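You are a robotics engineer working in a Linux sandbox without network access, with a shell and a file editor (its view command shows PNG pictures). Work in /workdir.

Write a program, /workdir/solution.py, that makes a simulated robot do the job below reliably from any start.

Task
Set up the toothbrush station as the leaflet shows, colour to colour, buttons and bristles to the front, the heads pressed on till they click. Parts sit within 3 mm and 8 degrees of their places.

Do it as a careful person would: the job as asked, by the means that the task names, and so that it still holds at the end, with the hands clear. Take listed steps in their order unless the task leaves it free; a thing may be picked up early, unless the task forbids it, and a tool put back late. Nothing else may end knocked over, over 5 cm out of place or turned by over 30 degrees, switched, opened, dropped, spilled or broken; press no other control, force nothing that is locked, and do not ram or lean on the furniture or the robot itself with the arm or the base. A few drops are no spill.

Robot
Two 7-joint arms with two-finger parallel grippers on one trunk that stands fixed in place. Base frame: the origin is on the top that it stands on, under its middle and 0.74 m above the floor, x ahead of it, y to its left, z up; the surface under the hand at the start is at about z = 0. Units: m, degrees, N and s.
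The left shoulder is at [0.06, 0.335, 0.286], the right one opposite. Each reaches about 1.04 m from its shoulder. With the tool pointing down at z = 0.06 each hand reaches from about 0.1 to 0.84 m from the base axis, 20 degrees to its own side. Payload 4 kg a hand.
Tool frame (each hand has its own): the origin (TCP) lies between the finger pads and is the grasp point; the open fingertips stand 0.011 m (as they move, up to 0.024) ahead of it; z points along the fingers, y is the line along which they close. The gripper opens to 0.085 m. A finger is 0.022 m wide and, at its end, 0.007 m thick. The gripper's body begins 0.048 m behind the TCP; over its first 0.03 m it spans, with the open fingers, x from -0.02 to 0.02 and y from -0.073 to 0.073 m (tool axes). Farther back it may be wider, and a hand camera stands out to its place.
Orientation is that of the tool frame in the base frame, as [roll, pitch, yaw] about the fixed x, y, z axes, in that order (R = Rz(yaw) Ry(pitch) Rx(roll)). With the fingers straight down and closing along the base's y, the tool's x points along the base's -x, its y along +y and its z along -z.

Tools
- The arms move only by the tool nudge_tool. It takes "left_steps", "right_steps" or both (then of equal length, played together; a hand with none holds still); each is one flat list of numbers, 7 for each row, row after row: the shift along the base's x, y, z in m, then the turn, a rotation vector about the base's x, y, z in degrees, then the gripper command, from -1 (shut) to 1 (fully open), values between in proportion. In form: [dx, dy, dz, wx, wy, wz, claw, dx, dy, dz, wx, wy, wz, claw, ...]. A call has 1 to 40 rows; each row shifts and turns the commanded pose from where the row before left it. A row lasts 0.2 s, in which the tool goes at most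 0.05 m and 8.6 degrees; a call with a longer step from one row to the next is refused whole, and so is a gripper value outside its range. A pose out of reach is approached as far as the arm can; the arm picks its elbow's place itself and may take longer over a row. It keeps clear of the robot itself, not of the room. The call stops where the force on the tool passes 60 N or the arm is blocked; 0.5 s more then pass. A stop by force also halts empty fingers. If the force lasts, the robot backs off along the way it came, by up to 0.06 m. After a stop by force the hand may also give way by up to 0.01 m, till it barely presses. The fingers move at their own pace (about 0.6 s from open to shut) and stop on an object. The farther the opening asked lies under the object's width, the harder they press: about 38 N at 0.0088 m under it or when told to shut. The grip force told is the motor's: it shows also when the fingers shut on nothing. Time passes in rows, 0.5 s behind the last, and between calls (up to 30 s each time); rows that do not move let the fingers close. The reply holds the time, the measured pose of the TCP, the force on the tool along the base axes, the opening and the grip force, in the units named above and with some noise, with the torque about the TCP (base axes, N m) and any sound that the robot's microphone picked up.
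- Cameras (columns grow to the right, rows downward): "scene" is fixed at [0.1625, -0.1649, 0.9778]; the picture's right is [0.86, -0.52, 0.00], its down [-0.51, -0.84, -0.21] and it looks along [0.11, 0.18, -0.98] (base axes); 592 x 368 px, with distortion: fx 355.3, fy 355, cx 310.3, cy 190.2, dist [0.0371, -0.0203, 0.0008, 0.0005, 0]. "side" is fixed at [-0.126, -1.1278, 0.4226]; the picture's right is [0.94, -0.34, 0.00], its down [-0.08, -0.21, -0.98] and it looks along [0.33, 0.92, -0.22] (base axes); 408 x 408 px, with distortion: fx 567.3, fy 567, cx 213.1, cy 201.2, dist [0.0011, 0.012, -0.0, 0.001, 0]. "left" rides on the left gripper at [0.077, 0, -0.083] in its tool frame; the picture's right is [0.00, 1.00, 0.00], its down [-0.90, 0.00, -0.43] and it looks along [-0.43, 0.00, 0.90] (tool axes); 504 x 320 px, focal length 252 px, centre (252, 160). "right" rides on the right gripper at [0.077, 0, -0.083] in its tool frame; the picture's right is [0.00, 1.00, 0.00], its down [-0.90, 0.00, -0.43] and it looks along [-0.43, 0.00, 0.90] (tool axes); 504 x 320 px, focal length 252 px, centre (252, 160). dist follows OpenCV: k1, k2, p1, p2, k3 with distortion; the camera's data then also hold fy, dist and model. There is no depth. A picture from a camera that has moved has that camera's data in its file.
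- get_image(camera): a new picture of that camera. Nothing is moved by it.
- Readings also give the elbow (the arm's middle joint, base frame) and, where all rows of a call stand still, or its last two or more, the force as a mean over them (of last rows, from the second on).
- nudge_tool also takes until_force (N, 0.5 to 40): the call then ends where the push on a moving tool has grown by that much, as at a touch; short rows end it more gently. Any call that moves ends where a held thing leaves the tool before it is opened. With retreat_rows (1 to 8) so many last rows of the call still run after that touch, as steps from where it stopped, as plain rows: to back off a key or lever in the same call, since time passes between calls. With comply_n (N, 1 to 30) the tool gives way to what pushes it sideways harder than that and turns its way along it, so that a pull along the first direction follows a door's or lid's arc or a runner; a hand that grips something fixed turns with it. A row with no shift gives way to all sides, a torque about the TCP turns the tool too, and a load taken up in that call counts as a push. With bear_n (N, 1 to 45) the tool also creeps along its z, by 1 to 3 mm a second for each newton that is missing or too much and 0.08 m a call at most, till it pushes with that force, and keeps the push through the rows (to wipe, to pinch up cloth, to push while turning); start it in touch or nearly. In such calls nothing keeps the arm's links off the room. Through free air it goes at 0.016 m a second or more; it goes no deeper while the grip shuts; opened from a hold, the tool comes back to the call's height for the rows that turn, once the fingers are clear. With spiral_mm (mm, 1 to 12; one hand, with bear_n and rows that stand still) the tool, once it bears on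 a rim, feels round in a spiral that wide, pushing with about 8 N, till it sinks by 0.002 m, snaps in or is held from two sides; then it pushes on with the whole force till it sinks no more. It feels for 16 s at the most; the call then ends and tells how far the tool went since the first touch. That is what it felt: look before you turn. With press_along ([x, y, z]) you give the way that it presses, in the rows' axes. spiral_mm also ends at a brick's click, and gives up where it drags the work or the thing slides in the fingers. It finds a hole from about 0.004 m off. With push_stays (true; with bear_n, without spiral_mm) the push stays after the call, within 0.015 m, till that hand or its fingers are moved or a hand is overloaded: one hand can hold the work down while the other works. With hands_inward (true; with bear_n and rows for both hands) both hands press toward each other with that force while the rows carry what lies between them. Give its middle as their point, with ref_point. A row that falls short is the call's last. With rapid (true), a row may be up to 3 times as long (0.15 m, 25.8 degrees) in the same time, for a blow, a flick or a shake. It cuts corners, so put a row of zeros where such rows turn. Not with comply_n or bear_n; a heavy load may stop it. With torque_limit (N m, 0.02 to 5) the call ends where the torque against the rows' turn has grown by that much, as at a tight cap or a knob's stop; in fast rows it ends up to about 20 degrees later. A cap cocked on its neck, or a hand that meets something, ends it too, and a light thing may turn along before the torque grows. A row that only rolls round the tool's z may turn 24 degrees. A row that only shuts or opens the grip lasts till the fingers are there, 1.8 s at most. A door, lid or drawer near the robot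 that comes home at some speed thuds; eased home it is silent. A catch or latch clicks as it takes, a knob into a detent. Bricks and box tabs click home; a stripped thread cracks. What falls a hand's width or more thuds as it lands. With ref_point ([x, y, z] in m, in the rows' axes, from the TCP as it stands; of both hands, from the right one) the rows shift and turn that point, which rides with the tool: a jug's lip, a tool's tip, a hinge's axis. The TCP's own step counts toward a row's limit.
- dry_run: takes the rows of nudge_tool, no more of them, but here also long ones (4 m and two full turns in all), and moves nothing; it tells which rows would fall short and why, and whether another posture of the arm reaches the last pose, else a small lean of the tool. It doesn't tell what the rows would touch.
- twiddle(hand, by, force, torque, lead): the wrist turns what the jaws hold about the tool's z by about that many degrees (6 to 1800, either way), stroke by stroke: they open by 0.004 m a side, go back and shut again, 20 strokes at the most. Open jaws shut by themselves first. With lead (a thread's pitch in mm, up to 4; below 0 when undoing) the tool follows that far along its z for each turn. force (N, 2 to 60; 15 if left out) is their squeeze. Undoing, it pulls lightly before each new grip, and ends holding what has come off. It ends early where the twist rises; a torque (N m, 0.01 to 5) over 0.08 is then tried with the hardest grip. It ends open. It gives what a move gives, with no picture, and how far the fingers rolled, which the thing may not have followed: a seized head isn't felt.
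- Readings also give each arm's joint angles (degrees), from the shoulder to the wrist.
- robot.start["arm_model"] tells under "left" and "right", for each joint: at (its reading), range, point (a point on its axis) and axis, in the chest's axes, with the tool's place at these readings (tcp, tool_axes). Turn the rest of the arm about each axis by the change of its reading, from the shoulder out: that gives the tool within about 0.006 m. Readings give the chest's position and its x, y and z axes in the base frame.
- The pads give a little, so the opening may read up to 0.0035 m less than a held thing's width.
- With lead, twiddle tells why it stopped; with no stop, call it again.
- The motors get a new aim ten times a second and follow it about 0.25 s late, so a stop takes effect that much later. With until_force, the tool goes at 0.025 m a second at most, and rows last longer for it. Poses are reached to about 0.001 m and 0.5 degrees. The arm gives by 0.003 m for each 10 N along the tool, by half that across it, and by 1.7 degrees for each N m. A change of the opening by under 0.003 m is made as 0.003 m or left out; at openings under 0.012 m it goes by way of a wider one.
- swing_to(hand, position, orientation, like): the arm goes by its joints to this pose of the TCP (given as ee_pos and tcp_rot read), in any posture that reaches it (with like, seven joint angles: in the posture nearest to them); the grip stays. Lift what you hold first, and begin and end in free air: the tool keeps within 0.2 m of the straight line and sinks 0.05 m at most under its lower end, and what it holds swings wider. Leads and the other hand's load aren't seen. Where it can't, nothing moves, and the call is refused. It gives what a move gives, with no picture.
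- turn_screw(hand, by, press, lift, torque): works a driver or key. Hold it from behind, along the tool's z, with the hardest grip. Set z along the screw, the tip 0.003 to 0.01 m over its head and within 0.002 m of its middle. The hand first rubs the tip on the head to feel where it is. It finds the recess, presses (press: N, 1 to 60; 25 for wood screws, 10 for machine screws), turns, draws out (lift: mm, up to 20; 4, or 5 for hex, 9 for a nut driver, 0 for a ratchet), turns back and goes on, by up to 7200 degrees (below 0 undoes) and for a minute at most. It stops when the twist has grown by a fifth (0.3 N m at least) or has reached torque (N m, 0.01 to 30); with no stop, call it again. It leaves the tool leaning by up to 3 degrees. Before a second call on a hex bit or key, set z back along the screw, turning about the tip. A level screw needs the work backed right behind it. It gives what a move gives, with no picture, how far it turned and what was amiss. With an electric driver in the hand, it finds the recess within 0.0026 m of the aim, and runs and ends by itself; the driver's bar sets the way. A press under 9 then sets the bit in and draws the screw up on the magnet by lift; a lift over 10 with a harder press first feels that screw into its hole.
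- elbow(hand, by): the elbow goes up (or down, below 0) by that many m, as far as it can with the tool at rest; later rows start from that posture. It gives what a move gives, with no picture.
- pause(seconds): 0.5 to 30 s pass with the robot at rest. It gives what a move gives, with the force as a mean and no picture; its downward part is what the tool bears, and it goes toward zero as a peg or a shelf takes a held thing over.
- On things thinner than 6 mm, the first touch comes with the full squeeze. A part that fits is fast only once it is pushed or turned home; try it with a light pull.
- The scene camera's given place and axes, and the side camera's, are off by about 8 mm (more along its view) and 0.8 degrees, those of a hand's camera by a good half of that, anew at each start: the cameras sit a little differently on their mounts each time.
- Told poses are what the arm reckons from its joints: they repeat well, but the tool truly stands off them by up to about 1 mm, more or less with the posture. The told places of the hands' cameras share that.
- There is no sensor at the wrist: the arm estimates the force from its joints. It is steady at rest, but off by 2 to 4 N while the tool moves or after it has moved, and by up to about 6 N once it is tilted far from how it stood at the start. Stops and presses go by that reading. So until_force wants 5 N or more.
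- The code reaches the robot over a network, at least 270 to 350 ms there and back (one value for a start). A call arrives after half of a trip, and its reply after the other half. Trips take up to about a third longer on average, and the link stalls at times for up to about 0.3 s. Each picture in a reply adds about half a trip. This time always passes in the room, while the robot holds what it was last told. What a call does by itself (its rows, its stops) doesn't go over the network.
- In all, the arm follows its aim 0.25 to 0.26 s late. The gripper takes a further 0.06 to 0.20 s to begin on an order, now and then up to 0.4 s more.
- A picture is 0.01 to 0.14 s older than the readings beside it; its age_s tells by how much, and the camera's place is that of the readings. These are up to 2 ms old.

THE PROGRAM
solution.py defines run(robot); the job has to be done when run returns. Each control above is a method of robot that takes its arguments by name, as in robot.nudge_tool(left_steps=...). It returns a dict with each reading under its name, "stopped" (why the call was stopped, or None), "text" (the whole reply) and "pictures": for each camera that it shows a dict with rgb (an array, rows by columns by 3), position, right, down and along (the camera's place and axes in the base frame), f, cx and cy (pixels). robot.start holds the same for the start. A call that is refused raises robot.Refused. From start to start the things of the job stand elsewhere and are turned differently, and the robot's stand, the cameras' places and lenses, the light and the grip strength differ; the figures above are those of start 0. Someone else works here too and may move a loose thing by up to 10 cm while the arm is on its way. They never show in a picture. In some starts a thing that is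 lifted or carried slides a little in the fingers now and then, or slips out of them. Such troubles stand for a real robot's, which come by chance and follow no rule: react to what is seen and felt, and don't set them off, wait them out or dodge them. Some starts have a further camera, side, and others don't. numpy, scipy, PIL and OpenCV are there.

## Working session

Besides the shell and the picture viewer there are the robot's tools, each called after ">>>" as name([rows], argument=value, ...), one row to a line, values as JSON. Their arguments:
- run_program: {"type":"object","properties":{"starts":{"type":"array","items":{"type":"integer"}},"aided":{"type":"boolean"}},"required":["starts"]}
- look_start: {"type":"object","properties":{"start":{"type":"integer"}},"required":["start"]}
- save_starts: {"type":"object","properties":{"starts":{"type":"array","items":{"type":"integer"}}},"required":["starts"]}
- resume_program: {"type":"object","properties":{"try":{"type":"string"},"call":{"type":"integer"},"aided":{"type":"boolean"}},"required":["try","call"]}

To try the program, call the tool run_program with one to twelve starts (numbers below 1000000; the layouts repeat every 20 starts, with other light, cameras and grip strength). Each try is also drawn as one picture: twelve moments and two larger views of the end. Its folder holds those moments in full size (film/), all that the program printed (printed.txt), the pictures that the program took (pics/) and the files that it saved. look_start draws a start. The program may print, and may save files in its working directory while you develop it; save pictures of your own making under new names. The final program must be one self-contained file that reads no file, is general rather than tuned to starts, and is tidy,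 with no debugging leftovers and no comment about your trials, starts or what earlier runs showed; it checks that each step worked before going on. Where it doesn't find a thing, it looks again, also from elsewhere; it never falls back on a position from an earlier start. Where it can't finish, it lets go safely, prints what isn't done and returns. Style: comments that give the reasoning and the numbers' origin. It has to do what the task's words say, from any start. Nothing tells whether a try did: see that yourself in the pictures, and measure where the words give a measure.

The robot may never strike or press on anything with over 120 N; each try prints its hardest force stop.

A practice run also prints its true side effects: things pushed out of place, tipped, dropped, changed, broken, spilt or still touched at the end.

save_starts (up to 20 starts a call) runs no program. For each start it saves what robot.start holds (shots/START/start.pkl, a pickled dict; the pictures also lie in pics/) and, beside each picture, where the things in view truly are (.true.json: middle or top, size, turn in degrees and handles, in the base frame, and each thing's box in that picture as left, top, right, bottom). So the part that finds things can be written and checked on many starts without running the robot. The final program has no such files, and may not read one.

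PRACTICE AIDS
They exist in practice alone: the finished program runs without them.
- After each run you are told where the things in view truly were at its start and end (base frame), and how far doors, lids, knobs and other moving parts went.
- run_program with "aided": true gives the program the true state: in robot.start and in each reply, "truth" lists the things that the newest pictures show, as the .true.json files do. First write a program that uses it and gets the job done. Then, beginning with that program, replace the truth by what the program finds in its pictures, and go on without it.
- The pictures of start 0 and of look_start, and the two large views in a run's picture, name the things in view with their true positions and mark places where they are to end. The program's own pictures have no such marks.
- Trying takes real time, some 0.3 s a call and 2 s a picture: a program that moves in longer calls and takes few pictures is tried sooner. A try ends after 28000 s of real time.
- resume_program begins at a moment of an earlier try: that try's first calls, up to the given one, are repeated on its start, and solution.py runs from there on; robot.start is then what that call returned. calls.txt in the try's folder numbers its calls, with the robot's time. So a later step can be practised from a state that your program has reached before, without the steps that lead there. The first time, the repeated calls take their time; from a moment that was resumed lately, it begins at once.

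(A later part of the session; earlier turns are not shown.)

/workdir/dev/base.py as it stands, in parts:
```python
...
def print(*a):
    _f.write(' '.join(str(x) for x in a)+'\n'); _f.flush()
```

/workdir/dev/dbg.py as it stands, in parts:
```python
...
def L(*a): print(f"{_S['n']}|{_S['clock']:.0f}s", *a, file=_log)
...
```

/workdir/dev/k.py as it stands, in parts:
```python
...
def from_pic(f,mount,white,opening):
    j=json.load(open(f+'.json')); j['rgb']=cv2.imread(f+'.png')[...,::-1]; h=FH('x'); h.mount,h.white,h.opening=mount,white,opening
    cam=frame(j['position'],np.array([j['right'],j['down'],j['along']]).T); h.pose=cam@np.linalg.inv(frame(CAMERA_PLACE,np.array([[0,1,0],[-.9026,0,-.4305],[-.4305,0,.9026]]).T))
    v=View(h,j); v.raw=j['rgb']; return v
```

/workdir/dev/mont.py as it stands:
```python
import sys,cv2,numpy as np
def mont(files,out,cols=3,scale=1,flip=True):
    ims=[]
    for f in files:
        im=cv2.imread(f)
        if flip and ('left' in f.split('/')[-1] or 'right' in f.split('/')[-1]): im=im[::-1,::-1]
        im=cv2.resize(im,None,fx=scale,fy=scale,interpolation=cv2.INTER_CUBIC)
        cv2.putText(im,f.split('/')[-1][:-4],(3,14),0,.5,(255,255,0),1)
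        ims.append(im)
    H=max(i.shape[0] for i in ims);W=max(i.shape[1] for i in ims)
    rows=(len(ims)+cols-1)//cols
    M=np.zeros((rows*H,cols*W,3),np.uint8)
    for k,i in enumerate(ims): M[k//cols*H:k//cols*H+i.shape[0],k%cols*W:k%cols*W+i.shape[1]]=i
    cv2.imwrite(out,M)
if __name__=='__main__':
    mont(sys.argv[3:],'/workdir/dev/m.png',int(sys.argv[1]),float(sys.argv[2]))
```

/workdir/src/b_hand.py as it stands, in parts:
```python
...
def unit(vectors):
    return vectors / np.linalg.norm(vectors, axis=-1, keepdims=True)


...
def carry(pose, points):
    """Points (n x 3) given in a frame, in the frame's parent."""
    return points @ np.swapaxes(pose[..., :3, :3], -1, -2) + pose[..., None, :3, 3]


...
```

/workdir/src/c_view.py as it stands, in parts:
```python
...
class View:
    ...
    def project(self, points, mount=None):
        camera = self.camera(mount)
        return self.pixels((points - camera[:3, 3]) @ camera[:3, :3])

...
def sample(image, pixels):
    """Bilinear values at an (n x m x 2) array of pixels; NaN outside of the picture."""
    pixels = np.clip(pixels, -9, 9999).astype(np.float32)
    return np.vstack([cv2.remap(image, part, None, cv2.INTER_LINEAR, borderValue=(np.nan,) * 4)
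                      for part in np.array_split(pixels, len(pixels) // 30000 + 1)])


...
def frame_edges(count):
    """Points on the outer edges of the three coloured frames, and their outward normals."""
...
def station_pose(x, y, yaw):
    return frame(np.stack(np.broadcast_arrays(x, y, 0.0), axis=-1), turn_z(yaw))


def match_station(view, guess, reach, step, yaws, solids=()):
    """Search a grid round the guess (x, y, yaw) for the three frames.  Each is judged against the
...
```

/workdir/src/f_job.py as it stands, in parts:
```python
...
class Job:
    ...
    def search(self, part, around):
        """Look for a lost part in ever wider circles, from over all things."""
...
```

```bash
cd /workdir; cat src/f_job.py
```

```text
# ---------------------------------------------------------------------------------------------
# The job
# ---------------------------------------------------------------------------------------------
class Setback(Exception):
    """A step did not work.  The part is looked for anew and tried again."""


class Missed(Setback):
    """The fingers closed on nothing."""


class Job:
    MOST_TRIES = 12  # for each part; it takes two to four if nothing goes wrong

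    def __init__(self, robot):
        self.hands = [Hand(robot, 'left'), Hand(robot, 'right')]
        self.scene = Scene()
        self.active = None  # the one hand that is away from its park

    # ----- getting about -----
    def use(self, hand):
        if hand is not self.active or (hand.load is None and hand.wound_up()):
            self.park()
        self.active = hand

    def park(self):
        hand = self.active
        if hand is not None:
            path = [hand.park] if self.scene.station is None else Room(self.scene, hand).route(hand, hand.park)
            if path is None or not hand.move(*path) or hand.wound_up():
                hand.swing_to_park()
        self.active = None

    def travel(self, hand, target, without=()):
        self.use(hand)
        path = Room(self.scene, hand, without).route(hand, target)
        return path is not None and hand.move(*path)

    def back_off(self, part):
        """Straight up, until the fingers are over the part, or over anything if it is lost."""
        hand = self.active
        top = 0.2 if part.pose is None else carry(part.pose, part.hull)[:, 2].max()
        lowest = carry(hand.pose, finger_points(hand.jaws))[:, 2].min()
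        hand.move(hand.over(hand.pose, max(0.0, top + 0.015 - lowest)), step=0.02)

    # ----- looking -----
    def calibrate(self, hand, guess, turns):
        """Seen from four sides, the station's frames tell its place and the camera's mount apart."""
        self.use(hand)
        bearing = np.degrees(np.arctan2(*(guess[:2] - hand.shoulder[:2])[::-1]))
        views = []
        for shift, distance, twist in zip((0.07, 0, -0.07, 0), (0.27, 0.29, 0.30, 0.29), turns):
            point = [guess[0], guess[1] + shift * hand.side, STATION_TOP]
            hand.move(looking_at(point, distance, yaw=180 + bearing + twist * hand.side))
            views.append(hand.picture())
        matches = [match_station(view, guess, 0.024, 0.001, (-4, -2, 0, 2, 4)) for view in views]
        good = [(view, station) for view, (score, station) in zip(views, matches) if score > 0.5]
        if len(good) < 3:
            return None, views
        hand.white = np.median([station_white(*pair) for pair in good], axis=0)
        station, count = fit_station(*zip(*good), calibrate=True)
        return station if count > 150 else None, views  # of 108 edge points in each picture

    def survey(self, hand, x=0.25, lean=-15):
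        """Two pictures from over all things, which together show this hand's half of the table."""
        self.use(hand)
        views = []
        for y in (0.28, 0.05):
            hand.move(looking_at([x, y * hand.side, 0], 0.43, lean_y=lean))
            views.append(hand.picture())
        return views

    def get_bearings(self):
        """Find the station, calibrate both cameras on it and find the parts; False without a station."""
        views, stations = [], []
        for hand in self.hands:
            hand.swing_to_park()
        for hand in self.hands[::-1]:
            for x, lean, turns in ((0.25, -15, (135, 45, -45, -135)), (0.35, -25, (110, 20, -70, -140)),
                                   (0.2, 0, (140, 70, -20, -110))):
                overview = self.survey(hand, x, lean)
                guess = stations[0] if stations else max(
                    (match_station(view, np.array([0.3, 0, 0]), 0.2, 0.004, range(-30, 31, 6)) for view in overview),
                    key=lambda match: match[0])[1]
                station, close = self.calibrate(hand, guess, turns)
                if station is not None:
                    break
            else:
                return False
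            stations.append(station)
            views += overview + close[::2]
            self.scene.set_station(np.mean(stations, axis=0))
            self.hands[0].wall = self.scene.wall
        for part in self.scene.parts:
            part.pose = Finder(self.scene, part, views).search()
            if part.stand is not None and part.pose is not None and part.pose[2, 2] > 0.95:
                self.scene.stands.append(part.stand + part.pose[:3, 3] * [1, 1, 0])
        return True

    def look(self, point, distance, taken, part=None):
        """Two pictures of a point, from other directions than those taken (which it adds to).  They are
        to show the part; without one they are taken from over all things, known or not."""
        spots, front, floor = point[None], None, 0.21
        if part is not None:
            spots = carry(part.pose, np.outer(spaced(-0.5, 0.9, 0.3), UP) * part.hull[:, 2].max())
            front, floor = None if part.round else -part.pose[:3, 0], 0.0
        first = self.active if self.active and abs(point[1]) < 0.16 else self.hands[int(point[1] < 0)]
        views = []
        for hand in sorted(self.hands, key=lambda hand: hand is not first):
            for _ in range(2 - len(views)):
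                seeing = Room(self.scene, hand, [part]).viewpoints(point, distance, spots, taken, None if views else front, floor)
                if any(self.travel(hand, pose) for pose in seeing[:4]):
                    hand.set_jaws(FULL_OPENING)
                    views.append(hand.picture())
                    taken.append(unit(views[-1].eye - point))
        return views

    def look_closely(self, part, taken):
        """The part's pose in two close pictures of where it is thought to be, else None."""
        part.last_seen = part.pose[:3, 3]
        part.views = self.look(part.last_seen, 0.19 + 0.7 * part.hull[:, 2].max(), taken, part)
        return Finder(self.scene, part, part.views).find([part.pose]) if part.views else None

    def notice_changes(self, views, but):
        """Other parts may have been moved; they are in the way where they are now."""
        for part in self.scene.parts:
            if part is not but and not part.done and not part.on_shaft:
                finder = Finder(self.scene, part, views)
                if part.pose is None or finder.gone(part.pose):
                    found = finder.search()
                    if found is not None and finder.rate(found[None])[2][0] > 1.3:  # it shows in both
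                        part.pose = found

    def search(self, part, around):
        """Look for a lost part in ever wider circles, from over all things."""
        x, y = self.scene.station[:2]
        places = [around[:2], around[:2]] + [(x + dx, y + dy) for dx in (-0.08, 0.1, -0.17) for dy in (0.2, 0, -0.2, 0.4, -0.4)]
        taken = []
        for number, place in enumerate(places[:2] + sorted(places[2:], key=lambda p: np.linalg.norm(p - around[:2]))):
            views = self.look(np.r_[place, 0.02], 0.33, taken if number < 2 else [])
            pose = Finder(self.scene, part, views).search() if views else None
            if pose is not None:
                return pose
        return None

    def locate(self, part):
        """Bring the part's pose up to date; False if it is nowhere to be seen."""
        taken = []
        for _ in range(5):
            if part.pose is None:
                part.pose, taken = self.search(part, part.last_seen), []
            if part.pose is None:
                return False
            part.pose = self.look_closely(part, taken)
            self.notice_changes(part.views, but=part)
            if part.pose is not None and len(part.views) > 1 and np.linalg.norm(part.pose[:3, 3] - part.last_seen) < 0.03:
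                return True
        return False

    def follow_station(self, view):
        """Measure the station again, with this hand in this posture: its errors then cancel."""
        scene, solids = self.scene, self.scene.solids()
        score, guess = match_station(view, scene.station, 0.006, 0.001, (-2, 0, 2), solids)
        if score < 0.25:
            far_score, far_guess = match_station(view, scene.station, 0.11, 0.003, range(-20, 21, 4), solids)
            if far_score > max(0.4, 2 * score):
                score, guess = match_station(view, far_guess, 0.004, 0.001, (-2, 0, 2), solids)
        if score > 0.1:
            station, count = fit_station([view], [guess], False, solids)
            if count >= 25:
                scene.set_station(station)

    def review(self):
        """Look the station over: it may have been shifted, and what stood in it may be gone."""
        views = self.look(np.r_[self.scene.station[:2], 0.06], 0.36, [])
        for view in views:
            self.follow_station(view)
        for part in self.scene.parts:
            if part.done and part.socketed:
                part.done = not Finder(self.scene, part, views).gone(self.scene.goal(part))
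            elif part.done and not part.rests_on.done:
                part.done, part.on_shaft = False, True

    # ----- judging -----
    def offset(self, part, pose):
        return np.linalg.inv(self.scene.goal(part)) @ pose

    def on_its_axis(self, part, pose):
        offset = self.offset(part, pose)
        return np.linalg.norm(offset[:2, 3]) < 0.005 and abs(offset[2, 3]) < 0.014 and offset[2, 2] > 0.98

    def in_place(self, part):
        """Socket, hole and shaft centre a part and a socket squares it, so what is left to see is that
        it is all the way down (to half a head's click) and faces the front."""
        offset = self.offset(part, part.pose)
        return self.on_its_axis(part, part.pose) and offset[2, 3] < Head.proud / 2 and (part.round or offset[0, 0] > 0.93)

    # ----- handling -----
    def grasp(self, part, move):
        hand = move.hand
        self.use(hand)
        hand.set_jaws(move.opening)
        lowest = carry(move.pick, finger_points(move.opening))[:, 2].min()
        height = carry(part.pose, part.hull)[:, 2].max() + 0.02 - lowest
        if not self.travel(hand, hand.over(move.pick, height)):
            part.bad_picks.append(move.pick)
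            raise Setback('the hand did not get over it')
        if not part.on_shaft:  # the last look is by the hand that takes it, as late as can be
            view = hand.picture()
            if Finder(self.scene, part, [view]).gone(part.pose, 0.3):
                part.bad_picks.append(move.pick)
                raise Setback('it is no longer where it was')
            pose = Finder(self.scene, part, part.views + [view] * 2).refine(part.pose, SHIFTED, rounds=6)
            part.pose, move.pick = pose, frame(pose[:3, 3] - part.pose[:3, 3]) @ move.pick
        touched = hand.feel(move.pick, 8, step=0.004)
        if touched and hand.miss(move.pick) < 0.003:  # the fingertips are on the ground
            move.pick = raised(move.pick, hand.pose[2, 3] - move.pick[2, 3] + 0.001)
        elif touched:
            part.bad_picks.append(move.pick)
            raise Setback('the fingers met something on the way down')
        if not hand.trim(move.pick):
            part.bad_picks.append(move.pick)
            raise Setback('the arm fell short')
        hand.set_jaws(move.hold.width - 0.01)  # 9 mm under the width gives the full squeeze
        held = hand.holding()
        if not held or abs(hand.opening - move.hold.width) > (0.003 if move.final else 0.006):
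            hand.set_jaws(move.opening)
            part.bad_picks.append(move.pick)
            raise Setback('it sat wrongly between the fingers') if held else Missed('the fingers closed on nothing')
        # The pads centre and square the part; in their plane it stays as it lay.
        error = np.linalg.inv(move.grip) @ np.linalg.inv(part.pose) @ hand.pose
        roll = Rotation.from_matrix(error[:3, :3]).as_rotvec(degrees=True)
        move.grip = move.grip @ frame(error[:3, 3] * [1, 0, 1], turn(roll * [0, 1, 0]))
        hand.load, hand.clicked = move.load(part), False

    def check_hold(self, part, move):
        """Keep the held part's pose up to date; a Setback if it has left the fingers."""
        hand = move.hand
        part.pose = hand.pose @ np.linalg.inv(move.grip)
        part.last_seen = part.pose[:3, 3]
        if not hand.holding():
            over_seat = np.linalg.norm(self.offset(part, part.pose)[:2, 3]) < 0.012
            part.pose = raised(self.scene.goal(part), part.proud) if over_seat else None
            part.on_shaft, hand.load = over_seat and not part.socketed, None
            hand.set_jaws(move.release)
            raise Setback('it slipped out of the fingers')

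    def release(self, part, move):
        part.pose = move.hand.pose @ np.linalg.inv(move.grip)
        move.hand.load = None
        move.hand.set_jaws(move.release)
        self.back_off(part)

    def carry_over(self, part, move):
        arrived = self.travel(move.hand, move.hand.over(move.rest @ move.grip, move.hover(part)), without=[part])
        self.check_hold(part, move)
        return arrived

    def set_down(self, part, move):
        """Onto a free spot, until it is borne."""
        if self.carry_over(part, move):
            move.hand.feel(raised(move.rest @ move.grip, -0.008), 6, step=0.0015)
            self.check_hold(part, move)
            self.release(part, move)
            return True
        return False

    def put_away(self, part, move, start):
        """Get rid of a part that can't go on: onto a free spot, else back, else just down."""
        rest, stop = Planner(self.scene, [move.hand], part).way_out(move)
        move.final = False
        for move.rest, move.stop in ([] if rest is None else [(rest, stop)]) + [(start, 0.0)]:
            if self.set_down(part, move):
                return
        move.hand.feel(raised(move.hand.pose, -0.3), 6, step=0.004)
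        self.release(part, move)

    def aim(self, part, move):
        """Hold the part just over its seat, as the station is seen from there; False if it can't be."""
        hand, scene = move.hand, self.scene
        for _ in range(3):
            if not self.carry_over(part, move):
                return False
            before, relative = move.rest, np.linalg.inv(scene.frame) @ move.rest
            self.follow_station(hand.picture())
            move.rest = scene.frame @ relative
            if np.linalg.norm(move.rest[:3, 3] - before[:3, 3]) < 0.005:
                lower_end = np.linalg.inv(move.rest @ move.grip) @ raised(move.rest, -part.underside(move.rest))[:, 3]
                hand.trim(raised(move.rest @ move.grip, part.entry + 0.005), lower_end[:3])
                self.check_hold(part, move)
                return True
        return False

    def insert(self, part, move):
        """Lower the part past the socket's rim or the shaft's tip; False if it would not go.  A spiral
        drags a handle along in its socket, so a shaft is first felt for by dabs round the aim.  Its hole
        has about 1 mm of play."""
        if not self.aim(part, move):
            return False
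        hand, aimed = move.hand, move.rest
        rim = (aimed @ move.grip)[2, 3] + (part.entry + max(move.stop, part.proud)) / 2  # a higher touch is on the rim
        dabs = [] if part.socketed else 0.0017 * turn_z(np.arange(0, 360, 60))[:, 0]
        for shift in [np.zeros(3), *dabs]:
            move.rest = frame(shift) @ aimed
            if shift.any():
                hand.move(raised(hand.pose, 0.004), raised(move.rest @ move.grip, part.entry + 0.004))
            touched = hand.feel(raised(move.rest @ move.grip, -0.009), 7)
            self.check_hold(part, move)
            if not touched or hand.pose[2, 3] < rim:
                return touched
        hand.nudge([hand.pose] * 2, bear_n=10, spiral_mm=8, press_along=[0, 0, -1])
        self.check_hold(part, move)
        return hand.pose[2, 3] < rim

    def press(self, part, move):
        """Press a head till it clicks.  That takes up to 45 N, under which the arm gives by up to 30 mm."""
        hand, under = move.hand, raised(move.rest @ move.grip, -0.035)
        if not hand.clicked and not hand.feel(under, 38):  # without a stop the push would stay on
            hand.nudge([frame(hand.pose[:3, 3] - under[:3, 3]) @ hand.pose])
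        if not hand.clicked and hand.holding():
            hand.nudge([hand.pose] * 10, bear_n=45, press_along=[0, 0, -1])
        part.pressed = True

    def finish(self, part, move):
        """Let go of a part in its seat.  A ring that was held on its shaft is captive, and a head that
        clicked is home.  The rest get a look."""
        if isinstance(part, Head):
            self.press(part, move)
        self.release(part, move)
        part.pose = self.scene.goal(part)
        part.done = isinstance(part, Ring) or (isinstance(part, Head) and move.hand.clicked)
        part.on_shaft = not part.socketed

    def bring(self, part):
        """Take a part to its seat, or a step on the way there."""
        move, start = Planner(self.scene, self.hands, part).next_move(self.active), part.pose
        if move is None:
            part.tries, part.bad_picks = part.tries + 2, []
            raise Setback('there is no room for the fingers')
        self.grasp(part, move)
        if not (self.insert if move.final else self.set_down)(part, move):
            part.bad_picks.append(move.pick)
            self.put_away(part, move, start)
            self.review()
            raise Setback('it did not get there')
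        if move.final:
            self.finish(part, move)

    def try_shaft(self, part):
        """A ring hardly shows on a handle of its colour, nor a white head over the station, but the
        fingers feel them.  A head is never lifted from there, for it may take the handle along."""
        goal = self.scene.goal(part)
        part.pose = raised(goal, part.proud)
        seen = self.look_closely(part, []) if isinstance(part, Head) else None
        if seen is not None and self.on_its_axis(part, seen):
            yaw = np.degrees(np.arctan2(seen[1, 0], seen[0, 0]))
            part.pose = frame(np.r_[goal[:2, 3], seen[2, 3]], turn_z(yaw))
            part.done = part.pressed and self.in_place(part)
        if not part.done:
            move = Planner(self.scene, self.hands, part).direct(self.active)
            if move is None:
                part.bad_picks = []
                raise Setback('there is no room for the fingers')
            try:
                self.grasp(part, move)
            except Missed:
                part.pose, part.on_shaft, part.pressed, part.last_seen = None, False, False, goal[:3, 3]
                raise
            if not part.round:  # bristles to the front
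                move.hand.move(raised(move.rest @ move.grip, part.pose[2, 3] - goal[2, 3]))
            self.finish(part, move)

    def advance(self, part):
        """One look at a part and, unless it is in its place, one move."""
        if not part.on_shaft:
            if not self.locate(part):
                part.tries += 3  # the search has been long
                part.on_shaft = not part.socketed
                raise Setback('it was not to be seen')
            part.done = part.socketed and self.in_place(part)
            part.on_shaft = not part.socketed and self.on_its_axis(part, part.pose)
        if part.on_shaft:
            self.try_shaft(part)
        elif not part.done:
            self.bring(part)

    def next_part(self):
        """The first in the leaflet's order that can be worked on, or None."""
        return next((part for part in self.scene.parts if not part.done and part.tries < self.MOST_TRIES
                     and (part.socketed or part.rests_on.done)), None)

    def run(self):
        """Returns what is not done."""
        if not self.get_bearings():
            return ['the station was not found']
        while self.next_part():
            for part in iter(self.next_part, None):
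                part.tries += 1
                try:
                    self.advance(part)
                except Setback as setback:
                    print(f'{part.name}: {setback}')
                    if self.active is not None:
                        self.back_off(part)
            self.review()
        return [part.name for part in self.scene.parts if not part.done]


def run(robot):
    job = Job(robot)
    missing = job.run()
    job.park()
    print('Not done: ' + ', '.join(missing) if missing else 'The station is set up.')
```

```bash
cd /workdir; cat dev/t37.py; echo ------; cat dev/t25.py; echo -----; cat dev/k.py; echo ----; cat dev/dbg.py; echo ----; cat dev/odd.sh dev/lg.sh dev/p2.sh dev/ed.py; ls runs | tail -20
```

```text
# casts over many starts: white of the station, green of the board
exec(open('/workdir/dev/k.py').read())
def shot_views(n):
    st=pickle.load(open(f'/workdir/shots/{n}/start.pkl','rb')); Rb=type('R',(),dict(start=st))()
    for name in('left','right'):
        h=Hand(Rb,name); T=json.load(open(f'/workdir/shots/{n}/pics/000_{name}.true.json'))['things']
        S=[t for t in T if 'station' in t['name']]
        S=S or [t for t in json.load(open(f'/workdir/shots/{n}/pics/000_scene.true.json'))['things'] if 'station' in t['name']]
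        v=View(h,st['pictures'][name]); v.raw=st['pictures'][name]['rgb']
        if S: yield v,np.array([*S[0]['centre'][:2],0.]),T
ALL=sorted(int(d) for d in os.listdir('/workdir/shots'))
if __name__=='__main__':
    R=[]
    for n in ALL:
        for v,S,T in shot_views(n):
            hid=v.hidden([]); im=np.where(hid[...,None],np.nan,v.rgb).astype(np.float32)
            pts=carry(station_pose(*S),np.array([[x,y,.033] for x in(-.031,.031) for y in np.linspace(-.06,.09,20)]))
            w=sample(im,v.project(pts)[None])[0]; w=w[np.isfinite(w[:,0])]
            pts=carry(station_pose(*S),np.array([[x,y,.009] for x in(-.1,-.08,.12,.1,0) for y in np.linspace(-.3,.3,20)]))
            g=sample(im,v.project(pts)[None])[0]; g=g[np.isfinite(g[:,0])]
            if len(w)>12 and len(g)>15: R.append([n,v.hand.side,*np.median(w,0),*np.median(g,0)])
    R=np.array(R); np.save('/workdir/dev/casts.npy',R); print(len(R))
    c=np.log(R[:,[2,3]]/R[:,[3,4]]); g=np.log(R[:,[5,6]]/R[:,[6,7]])
    for nm,a in(('white lnR/G',c[:,0]),('white lnG/B',c[:,1]),('G',R[:,3]),('board lnR/G',g[:,0]),('board lnG/B',g[:,1]),('boardG',R[:,6])): print(nm,np.percentile(a,[0,2,10,50,90,98,100]))
    o=np.argsort(c.sum(1)); print(R[o[:8]].round()); print(R[o[-8:]].round()); print(R[np.argsort(R[:,3])[[0,1,2,3,-4,-3,-2,-1]]].round())
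------
exec(open('/workdir/dev/k.py').read())
import re
B=open('/workdir/dev/tr.txt').read().split('--- ')[1:]
def S_of(n): return np.r_[eval(re.search(r'toothbrush station (\[.*?\])',B[n%20])[1])[:2],0]
runs=sorted(glob.glob('/workdir/runs/01[34679]_*'))[int(sys.argv[1])::2]
for r in runs:
    S=S_of(int(r.split('start')[1])); out=[]
    for hand in ('right','left'):
        F=[f[:-4] for f in sorted(glob.glob(f'{r}/pics/*_{hand}.png')) if '/000_' not in f][:6]
        h=FH(hand); V=[from_pic(f,np.zeros(6),np.array([225.,215,198]),.085) for f in F]
        for v in V: v.hand=h
        ov=[match_station(v,np.array([.3,0,0]),.2,.004,range(-30,31,6)) for v in V[:2]]
        out.append(' '.join(f"{s:.2f}{'' if np.linalg.norm((g-S)[:2])<.02 else 'X'}" for s,g in ov))
        M=[match_station(v,S,.024,.001,(-4,-2,0,2,4)) for v in V[2:]]
        wrong=max(match_station(v,S+[dx,dy,0],.024,.002,(-4,0,4))[0] for v in V[2:] for dx,dy in((.06,0),(0,.052),(0,-.052),(-.1,.1)))
        h.white=np.median([station_white(v,m[1]) for v,m in zip(V[2:],M)],axis=0); st,c=fit_station(V[2:],[m[1] for m in M],True)
        out.append(' '.join(f'{m[0]:.2f}' for m in M)+f' w{wrong:.2f} n{c} e{((st-S)*[1e3,1e3,1]).round(1)} |')
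    print(r.split('/')[-1],*out,flush=True)
-----
exec(open('/workdir/dev/off.py').read())
import json
def unpack(d):
    h=FH(d['hand']); h.mount,h.white,h.pose,h.opening=d['mount'],d['white'],d['tool'],d['opening']
    v=View(h,dict(rgb=d['rgb'],right=d['told'][:3,0],down=d['told'][:3,1],along=d['told'][:3,2],position=d['told'][:3,3],f=d['focal'],cx=d['centre'][0]+.5,cy=d['centre'][1]+.5)); v.raw=d['rgb']; return v
def scene_of(k):
    sc=Scene(); sc.set_station(k['station']); sc.stands=k['stands'] if 'board' in k else [carry(sc.frame,s) for s in k['stands']]
    if 'board' in k: sc.board=k['board']
    for p,q in zip(sc.parts,k['poses']): p.pose=q
    return sc,[p for p in sc.parts if p.name==k['part']][0]
def draw(v,part,pose,sc=None,col=None,r=50,z=4):
    im=np.ascontiguousarray(v.raw[...,::-1]).astype(np.uint8)
    if col: e=v.evidence(col); im=np.dstack([np.where(np.isnan(e),c,np.clip(e,0,1)*255) for c in(90,0,0)]).astype(np.uint8)
    c=v.project(pose[None,:3,3])[0].round().astype(int); im=cv2.copyMakeBorder(im,r,r,r,r,0); c=np.clip(c,0,[503,319])
    im=cv2.resize(im[c[1]:c[1]+2*r,c[0]:c[0]+2*r],None,fx=z,fy=z,interpolation=cv2.INTER_NEAREST)
    eye=carry(np.linalg.inv(pose),v.eye[None])
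    for pc in part.pieces:
        if pc.colour:
            for u in v.project(carry(pose,pc.outline(eye)[0][0])): cv2.circle(im,tuple(((u-c+r+.5)*z).round().astype(int).tolist()),2,(0,0,255),-1)
    return im
def from_pic(f,mount,white,opening):
    j=json.load(open(f+'.json')); j['rgb']=cv2.imread(f+'.png')[...,::-1]; h=FH('x'); h.mount,h.white,h.opening=mount,white,opening
    cam=frame(j['position'],np.array([j['right'],j['down'],j['along']]).T); h.pose=cam@np.linalg.inv(frame(CAMERA_PLACE,np.array([[0,1,0],[-.9026,0,-.4305],[-.4305,0,.9026]]).T))
    v=View(h,j); v.raw=j['rgb']; return v
----


# ======================= development wrapper (never in the final file) =======================
import pickle, time, traceback
CFG = {}
#CFG#
_log = open('log.txt', 'w', buffering=1); _T = {}; _S = dict(n=0, clock=0, pics=0, t0=time.time()); _keep = []
def _f(a, k=1e3, d=1): return '[' + ' '.join(f'{v:.{d}f}' for v in np.ravel(a) * k) + ']'
def L(*a): print(f"{_S['n']}|{_S['clock']:.0f}s", *a, file=_log)
_USUAL = ('force on the tool changed by as much',)
_K = {}
def _moved(truth):
    rep = _S.get('rep')
    for t in truth:
        c = np.array(t.get('centre', t.get('top', [0, 0, 0]))); old = _K.setdefault(t['name'], [])
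        d = min([np.linalg.norm(c - o) for o in old], default=0)
        if d > .002 or not old: old.append(c)
        if d > .002 and rep and min(np.linalg.norm(c[:2] - rep[h + '_ee_pos'][:2]) for h in ('left', 'right')) > .0 and not (_S.get('held') and _S['held'] in t['name']): L('  ~moved', t['name'], _f(c, 1e3, 0), f"by {d * 1e3:.0f} t{t.get('tilt')}")
class _Robot:
    def __init__(s, r): s.r, s.start, s.Refused = r, r.start, r.Refused; _T['t'] = r.start.get('truth', []); _moved(_T['t'])
    def __getattr__(s, name):
        def call(**k):
            try: rep = getattr(s.r, name)(**k)
            except s.r.Refused as e: L('!! REFUSED', name, e); raise
            _S['n'] += 1; _S['clock'] = rep.get('clock', _S['clock']) or _S['clock']; _S['pics'] += name == 'get_image'
            if rep.get('truth'): _T['t'] = rep['truth']; _moved(rep['truth'])
            if _S['clock'] > CFG.get('limit', 1700): raise RuntimeError('time limit')
            txt = rep.get('text', '')
            odd = [l for l in txt.splitlines() if any(w in l for w in ('leant', 'blocked', 'heard', 'out of reach', 'left the tool', 'spiral', 'felt', 'sank', 'short', 'itself'))]
            if rep.get('stopped') and not any(u in rep['stopped'] for u in _USUAL): odd.append('STOP ' + rep['stopped'])
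            if odd and name != 'elbow': L('!' if 'heard: snap' not in odd[0] else ' ', name, ' / '.join(dict.fromkeys(odd))[:260])
            if 'left_elbow' in rep and name != 'get_image':
                _S['elbow'] = max(_S.get('elbow', 0), rep['left_elbow'][1]); _S['rep'] = rep
            if name == 'elbow': _S['el'] = _S.get('el', 0) + 1
            if CFG.get('verbose') and name != 'get_image':
                h = k.get('hand') or ('left' if 'left_steps' in k else 'right')
                L('   ', name, h[0], _f(rep[h + '_ee_pos'], 1e3, 0), _f(rep[h + '_joint angles'], 1, 0), _f(rep[h + '_force'], 1, 0))
            return rep
        return call
def _truth(part, pose):
    n = 'sonic brush head' if isinstance(part, Head) else 'sand timer' if isinstance(part, Timer) else part.name.replace(' ', ' brush ')
    ts = [t for t in _T['t'] if t['name'] == n]
    if pose is None or not ts: return ''
    c = pose[:3, 3] - pose[:3, 0] * .0035 * isinstance(part, Head)
    t = min(ts, key=lambda t: np.linalg.norm(t['centre'] - c))
    return f" err{_f(c - t['centre'])} true t{t['tilt']} y{t['yaw']}"
def _p(part, pose=None):
    pose = part.pose if pose is None else pose
    if pose is None: return 'None'
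    return f"{_f(pose[:3, 3], 1e3, 0)} t{angle_between(pose[:3, 2], UP):.0f}" + ('' if part.round else f" y{np.degrees(np.arctan2(pose[1, 0], pose[0, 0])):.0f}") + _truth(part, pose)
def _nm(p): return p.name.replace('head for the ', 'HEAD ')
def _wrap(cls, name, after=None, before=None):
    old = getattr(cls, name)
    def new(s, *a, **k):
        if before: before(s, *a, **k)
        r = old(s, *a, **k)
        if after: after(s, r, *a, **k)
        return r
    setattr(cls, name, new)
def _find(s, r, starts):
    q = s.rate(r[None], .002) if r is not None else None
    L('find', _nm(s.part), s.views[0].hand.name[0], _p(s.part, r) if r is not None else 'None', f'c{q[1][0]:.2f} v{q[2][0]:.1f}' if q else '')
def _plan(s, m, active, depth=3):
    if depth == 3:
        if m is None: L('! plan None')
        else: L('plan', f"{m.hand.name[0]} hold{s.part.holds.index(m.hold)} {'final' if m.final else 'ASIDE ' + _f(m.rest[:3, 3], 1e3, 0) + ' t%.0f' % angle_between(m.rest[:3, 2], UP)} lean {lean_of(m.pick):.0f}>{lean_of(m.rest @ m.grip):.0f} yaw {m.hand.coordinates(m.pick)[5]:.0f} cost {getattr(m, 'total', m.cost):.1f} stop {m.stop * 1e3:.0f}")
def _load0(s, view):
    if 'cur' not in _S: return
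    part, move = _S['cur']
    if CFG.get('keep'): _keep.append(dict(kind='load', part=part.name, view=_pack(view), grip=move.grip.copy(), truth=_T['t'], station=s.scene.station.copy(), poses=[p.pose for p in s.scene.parts], stands=s.scene.stands, board=s.scene.board))
def _pack(v): return dict(rgb=v.raw, told=v.told, tool=v.tool, opening=v.opening, focal=v.focal, centre=v.centre, mount=v.hand.mount, white=v.hand.white, hand=v.hand.name)
def _load(s, r, view):
    part, move = _S.get('cur', (None, None))
    if part is None or move.hand.load is None: L('station', _f(s.scene.station[:2]), f'{s.scene.station[2]:.1f}')
    else: L('load', _p(part, move.hand.pose @ np.linalg.inv(move.grip)), 'S', _f(s.scene.station[:2]), f'{s.scene.station[2]:.1f}')
def _ins(s, r, part, move): L('insert' if r else '! insert FAILED', 'off', _f(move.hand.pose[:3, 3] - (move.rest @ move.grip)[:3, 3]), 'F', _f(_S['rep'][move.hand.name + '_force'], 1, 0))
def _prs(s, r, part, move): L('press', 'off', _f(move.hand.pose[:3, 3] - (move.rest @ move.grip)[:3, 3]), 'F', _f(_S['rep'][move.hand.name + '_force'], 1, 0))
def _bear(s, r):
    L('bearings', r, s.scene.station, *[_f(h.mount) + _f(h.white, 1, 0) for h in s.hands])
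    for p in s.scene.parts: L('  first', _nm(p), _p(p))
def _fnd0(s, starts):
    if CFG.get('keep'): _keep.append(dict(kind='find', part=s.part.name, views=[_pack(v) for v in s.views], starts=starts, truth=_T['t'], station=_S['job'].scene.station.copy(), poses=[p.pose for p in _S['job'].scene.parts], stands=_S['job'].scene.stands, board=_S['job'].scene.board))
_wrap(View, '__init__', lambda s, r, hand, pic: setattr(s, 'raw', np.asarray(pic['rgb'])))
_wrap(Finder, 'find', _find, _fnd0); _wrap(Planner, 'plan', _plan); _wrap(Job, 'follow_station', _load, _load0); _wrap(Job, 'insert', _ins, lambda s, part, move: _S.update(cur=(part, move))); _wrap(Job, 'press', _prs)
_wrap(Job, 'get_bearings', _bear); _wrap(Job, '__init__', lambda s, r, robot: _S.update(job=s))
_wrap(Job, 'grasp', lambda s, r, part, move: L('grasp', f'w{move.hand.opening * 1e3:.1f} F{move.hand.squeeze:.0f}', _p(part)))
_wrap(Job, 'grasp', lambda s, r, part, move: _S.update(held='head' if isinstance(part, Head) else 'timer' if isinstance(part, Timer) else part.name.replace(' ', ' brush ')))
_wrap(Job, 'search', lambda s, r, part, around: L('! search', _nm(part), _p(part, r) if r is not None else None))
_wrap(Job, 'try_shaft', lambda s, r, part: L('! try_shaft', _nm(part), part.done), lambda s, part: L('! try_shaft begins', _nm(part)))
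_wrap(Job, 'review', lambda s, r: L('review', ''.join('01'[bool(p.done)] for p in s.scene.parts)))
_wrap(Room, 'route', lambda s, r, hand, target: r is None and L('! no route', s.hand.name, _f(s.hand.coordinates(hand.pose), 1, 2), _f(s.hand.coordinates(target), 1, 2)))
_wrap(Hand, 'move', lambda s, r, *path, **k: r or L('! move failed', s.name, _f(s.coordinates(s.pose), 1, 2), _f(s.coordinates(path[-1]), 1, 2), _f(_S['rep'][s.name + '_joint angles'], 1, 0)))
_wrap(Hand, 'tuck_elbow', lambda s, r: L('! tuck', f'{_S["e0"] - s.wall:.3f} > {s.elbow[1] - s.wall:.3f}', s.stopped or ''), lambda s: _S.update(e0=s.elbow[1]))
_wrap(Hand, 'swing_to_park', None, lambda s: _S['n'] > 6 and L('! unwind', s.name, _f(s.joints, 1, 0)))
_wrap(Setback, '__init__', lambda s, r, why: L('! SETBACK', why))
def _chg0(s, views, but): _S['poses'] = [p.pose for p in s.scene.parts]
def _chg(s, r, views, but):
    for p, q in zip(s.scene.parts, _S['poses']):
        if p.pose is not q and (q is None or np.linalg.norm(p.pose[:3, 3] - q[:3, 3]) > .004): L('! changed', _nm(p), _p(p), 'was', None if q is None else _f(q[:3, 3], 1e3, 0))
_wrap(Job, 'notice_changes', _chg, _chg0)
if CFG.get('drops'):  # own test drops: {part name: share of the way}, by opening the jaws once
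    _old_carry = Job.carry_over
    def _carry(s, part, move):
        todo = CFG['drops']; key = next((k for k in todo if k in _nm(part) and (('HEAD' in k) == isinstance(part, Head))), None)
        if key:
            share = todo.pop(key); hand = move.hand; path = Room(s.scene, hand, [part]).route(hand, raised(move.rest @ move.grip, move.hover(part)))
            if share < 0: share = np.random.default_rng(int(abs(hand.mount[0]) * 1e9)+len(todo)).uniform(0, 1)
            q = np.array([hand.coordinates(p) for p in [hand.pose] + path]); d = np.r_[0, np.cumsum(np.linalg.norm(np.diff(q[:, :3], axis=0), axis=1))]
            at = tool_pose([np.interp(share * d[-1], d, c) for c in q.T])
            hand.move(*[p for p, x in zip(path, d[1:]) if x < share * d[-1]], at); j = hand.jaws; hand.set_jaws(move.release + .004); hand.nudge([hand.pose] * 4)
            L('! TEST DROP', _nm(part), f'{share:.2f}', _f(hand.pose[:3, 3], 1e3, 0)); s.check_hold(part, move)
        return _old_carry(s, part, move)
    Job.carry_over = _carry
_run = run
def run(robot):
    try: _run(_Robot(robot))
    except Exception: L('!! CRASH', traceback.format_exc()); print('CRASH')
    j = _S['job']
    L('end', f"pics {_S['pics']} elbows {_S.get('el')} max elbow y-wall {_S['elbow'] - (j.scene.wall or 0):.3f} real {time.time() - _S['t0']:.0f}s cpu {time.process_time():.0f}")
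    if _keep: pickle.dump(_keep, open('keep.pkl', 'wb'))
----
#!/bin/bash
# odd.sh RUN... : only the unusual lines
for r in "$@"; do echo "== $r"; /workdir/dev/lg.sh $r bearings 2000 ${W:-150} | awk '/press off/{skip=0} {print}' | grep '!\|~\|s end\|ASIDE' | grep -v '~moved [a-z]* brush\( ring\)\? .* by [2-5] t[0-3]$' | head -${N:-25}; done
#!/bin/bash
# lg.sh run from-regex lines
grep -v '  first' /workdir/runs/$1/log.txt | sed -n "/${2:-.}/,\$p" | sed -E 's/ \/ STOP.*//; s/; the commanded pose is now the measured one//; s/stopped in row [0-9]+ \((left|right) hand\): //; s/out of reach, approached as far as the arm can/OOR/; s/ handle//; s/ true / T/' | awk '{k=$2 $3 $4; if (k==p && $3=="no") next; p=k; print}' | cut -c1-${4:-170} | head -${3:-40}
#!/bin/bash
# run a script twice in parallel with 0 / 1 as first argument
cd /workdir; s=$1; shift
(OMP_NUM_THREADS=1 python3 dev/$s 0 "$@" > /tmp/a0 2>&1 & OMP_NUM_THREADS=1 python3 dev/$s 1 "$@" > /tmp/a1 2>&1; wait); cat /tmp/a0 /tmp/a1
def sub(f,*pairs):
    f='/workdir/src/'+f if '/' not in f else f; s=open(f).read()
    for a,b in zip(pairs[::2],pairs[1::2]):
        assert s.count(a)==1,(s.count(a),a[:80]); s=s.replace(a,b)
    open(f,'w').write(s)
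def span(f,a,b,new):
    f='/workdir/src/'+f if '/' not in f else f; s=open(f).read(); i=s.index(a); j=s.index(b,i) if b else len(s)
    open(f,'w').write(s[:i]+new+s[j:])
017_start62
018_start3
019_start42
019_start46
019_start47
019_start50
019_start51
019_start59
020_start10
021_start25
021_start30
021_start37
021_start38
021_start39
021_start66
022_start30
023_start21
023_start33
023_start44
023_start55
```

```bash
cd /workdir; ls runs/023_start55/pics | head -40; python3 dev/mont.py 3 0.8 $(ls runs/023_start55/pics/*_right.png | head -9); cat dev/off.py
```

```text
000_left.json
000_left.png
000_right.json
000_right.png
000_scene.json
000_scene.png
000_side.json
000_side.png
011_right.json
011_right.png
013_right.json
013_right.png
017_right.json
017_right.png
021_right.json
021_right.png
023_right.json
023_right.png
027_right.json
027_right.png
031_right.json
031_right.png
034_right.json
034_right.png
037_right.json
037_right.png
039_right.json
039_right.png
043_right.json
043_right.png
046_right.json
046_right.png
050_right.json
050_right.png
053_right.json
053_right.png
056_right.json
056_right.png
058_right.json
058_right.png
import sys,pickle,glob,time,os
exec(''.join(open(f).read() for f in sorted(glob.glob('/workdir/src/[a-z]_*.py'))))
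np.set_printoptions(suppress=True,linewidth=220,precision=2)
class FH:
    def __init__(s,n): s.name=n; s.mount=np.zeros(6); s.white=np.array([225.,215,198])
def loadset(f,cal=True):
    D=pickle.load(open(f,'rb')); H={n:FH(n) for n in('left','right')}; V=[]
    for d in D['views']:
        h=H[d['hand']]; h.pose=d['pose']; h.opening=d['opening']; v=View(h,d['pic']); v.tag=d['tag']; V.append(v)
    if cal:
        c=pickle.load(open(f[:-8]+'cal.pkl','rb'))
        for n in H: H[n].mount,H[n].white,H[n].station=c[n]
    return D,H,V
```

View /workdir/dev/m.png

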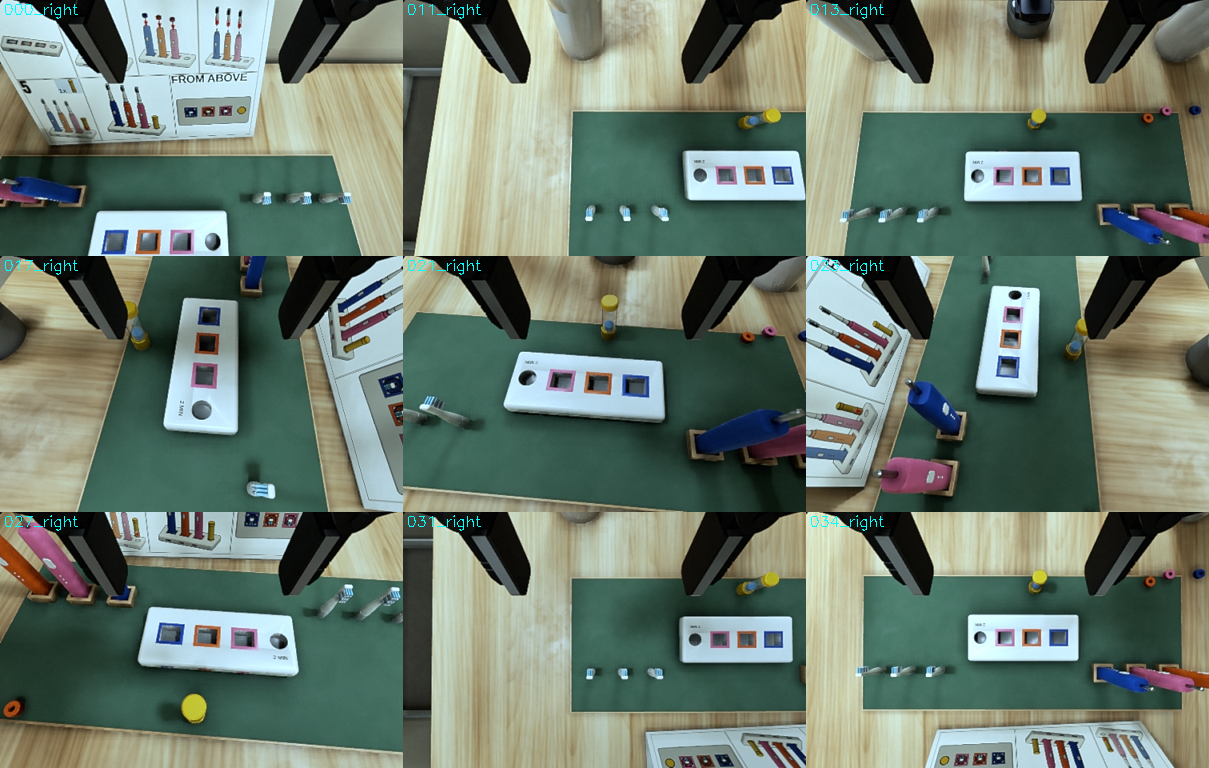

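```bash
cd /workdir; cat > dev/t38.py <<'E'
exec(open('/workdir/dev/k.py').read())
import re
B=open('/workdir/dev/tr.txt').read().split('--- ')[1:]
def S_of(n): return np.r_[eval(re.search(r'toothbrush station (\[.*?\])',B[n%20])[1])[:2],0]
# plain-log change across the frames' edges, over runs
out={0:[],1:[],2:[]}; W=[]
for r in sorted(glob.glob('/workdir/runs/0[12][134679]_*')):
    S=S_of(int(r.split('start')[1]))
    for hand in ('right','left'):
        F=[f[:-4] for f in sorted(glob.glob(f'{r}/pics/*_{hand}.png')) if '/000_' not in f][2:6]
        for f in F:
            v=from_pic(f,np.zeros(6),np.array([215.,215,215]),.085)
            s,g=match_station(v,S,.016,.001,(-2,0,2))
            if s<.5: continue
            P,N=frame_edges(2); L=np.log(v.rgb+12); t=(L[...,:2]-L[...,1:]).astype(np.float32)
            for i in range(3):
                a,b=(sample(t,v.project(carry(station_pose(*g),P[i]+w*N[i]))[None])[0] for w in(-.002,.004))
                out[i].append(np.nanmedian(a-b,0))
                c=sample(v.rgb,v.project(carry(station_pose(*g),P[i]+.004*N[i]))[None])[0]; W+=list(c)
for i in range(3):
    a=np.array(out[i]); print(len(a),np.nanpercentile(a,[2,10,50,90,98],axis=0).T, unit(np.nanmedian(a,0)))
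W=np.array(W); print(np.nanpercentile(W.min(1)/W.max(1),[.5,2,10,50,90]),np.nanpercentile(W[:,1],[.5,2,10,50,90]))
E
OMP_NUM_THREADS=1 python3 dev/t38.py 2>&1 | tail
```

```text
250 [[-0.4  -0.31 -0.2  -0.11 -0.05]
 [-0.63 -0.56 -0.45 -0.34 -0.27]] [-0.41 -0.91]
250 [[0.32 0.39 0.52 0.67 0.73]
 [0.24 0.29 0.42 0.57 0.67]] [0.78 0.62]
250 [[ 0.23  0.3   0.41  0.55  0.6 ]
 [-0.23 -0.21 -0.16 -0.11 -0.08]] [ 0.93 -0.35]
[0.66 0.7  0.77 0.88 0.95] [123.59 137.21 164.09 212.03 244.78]
```

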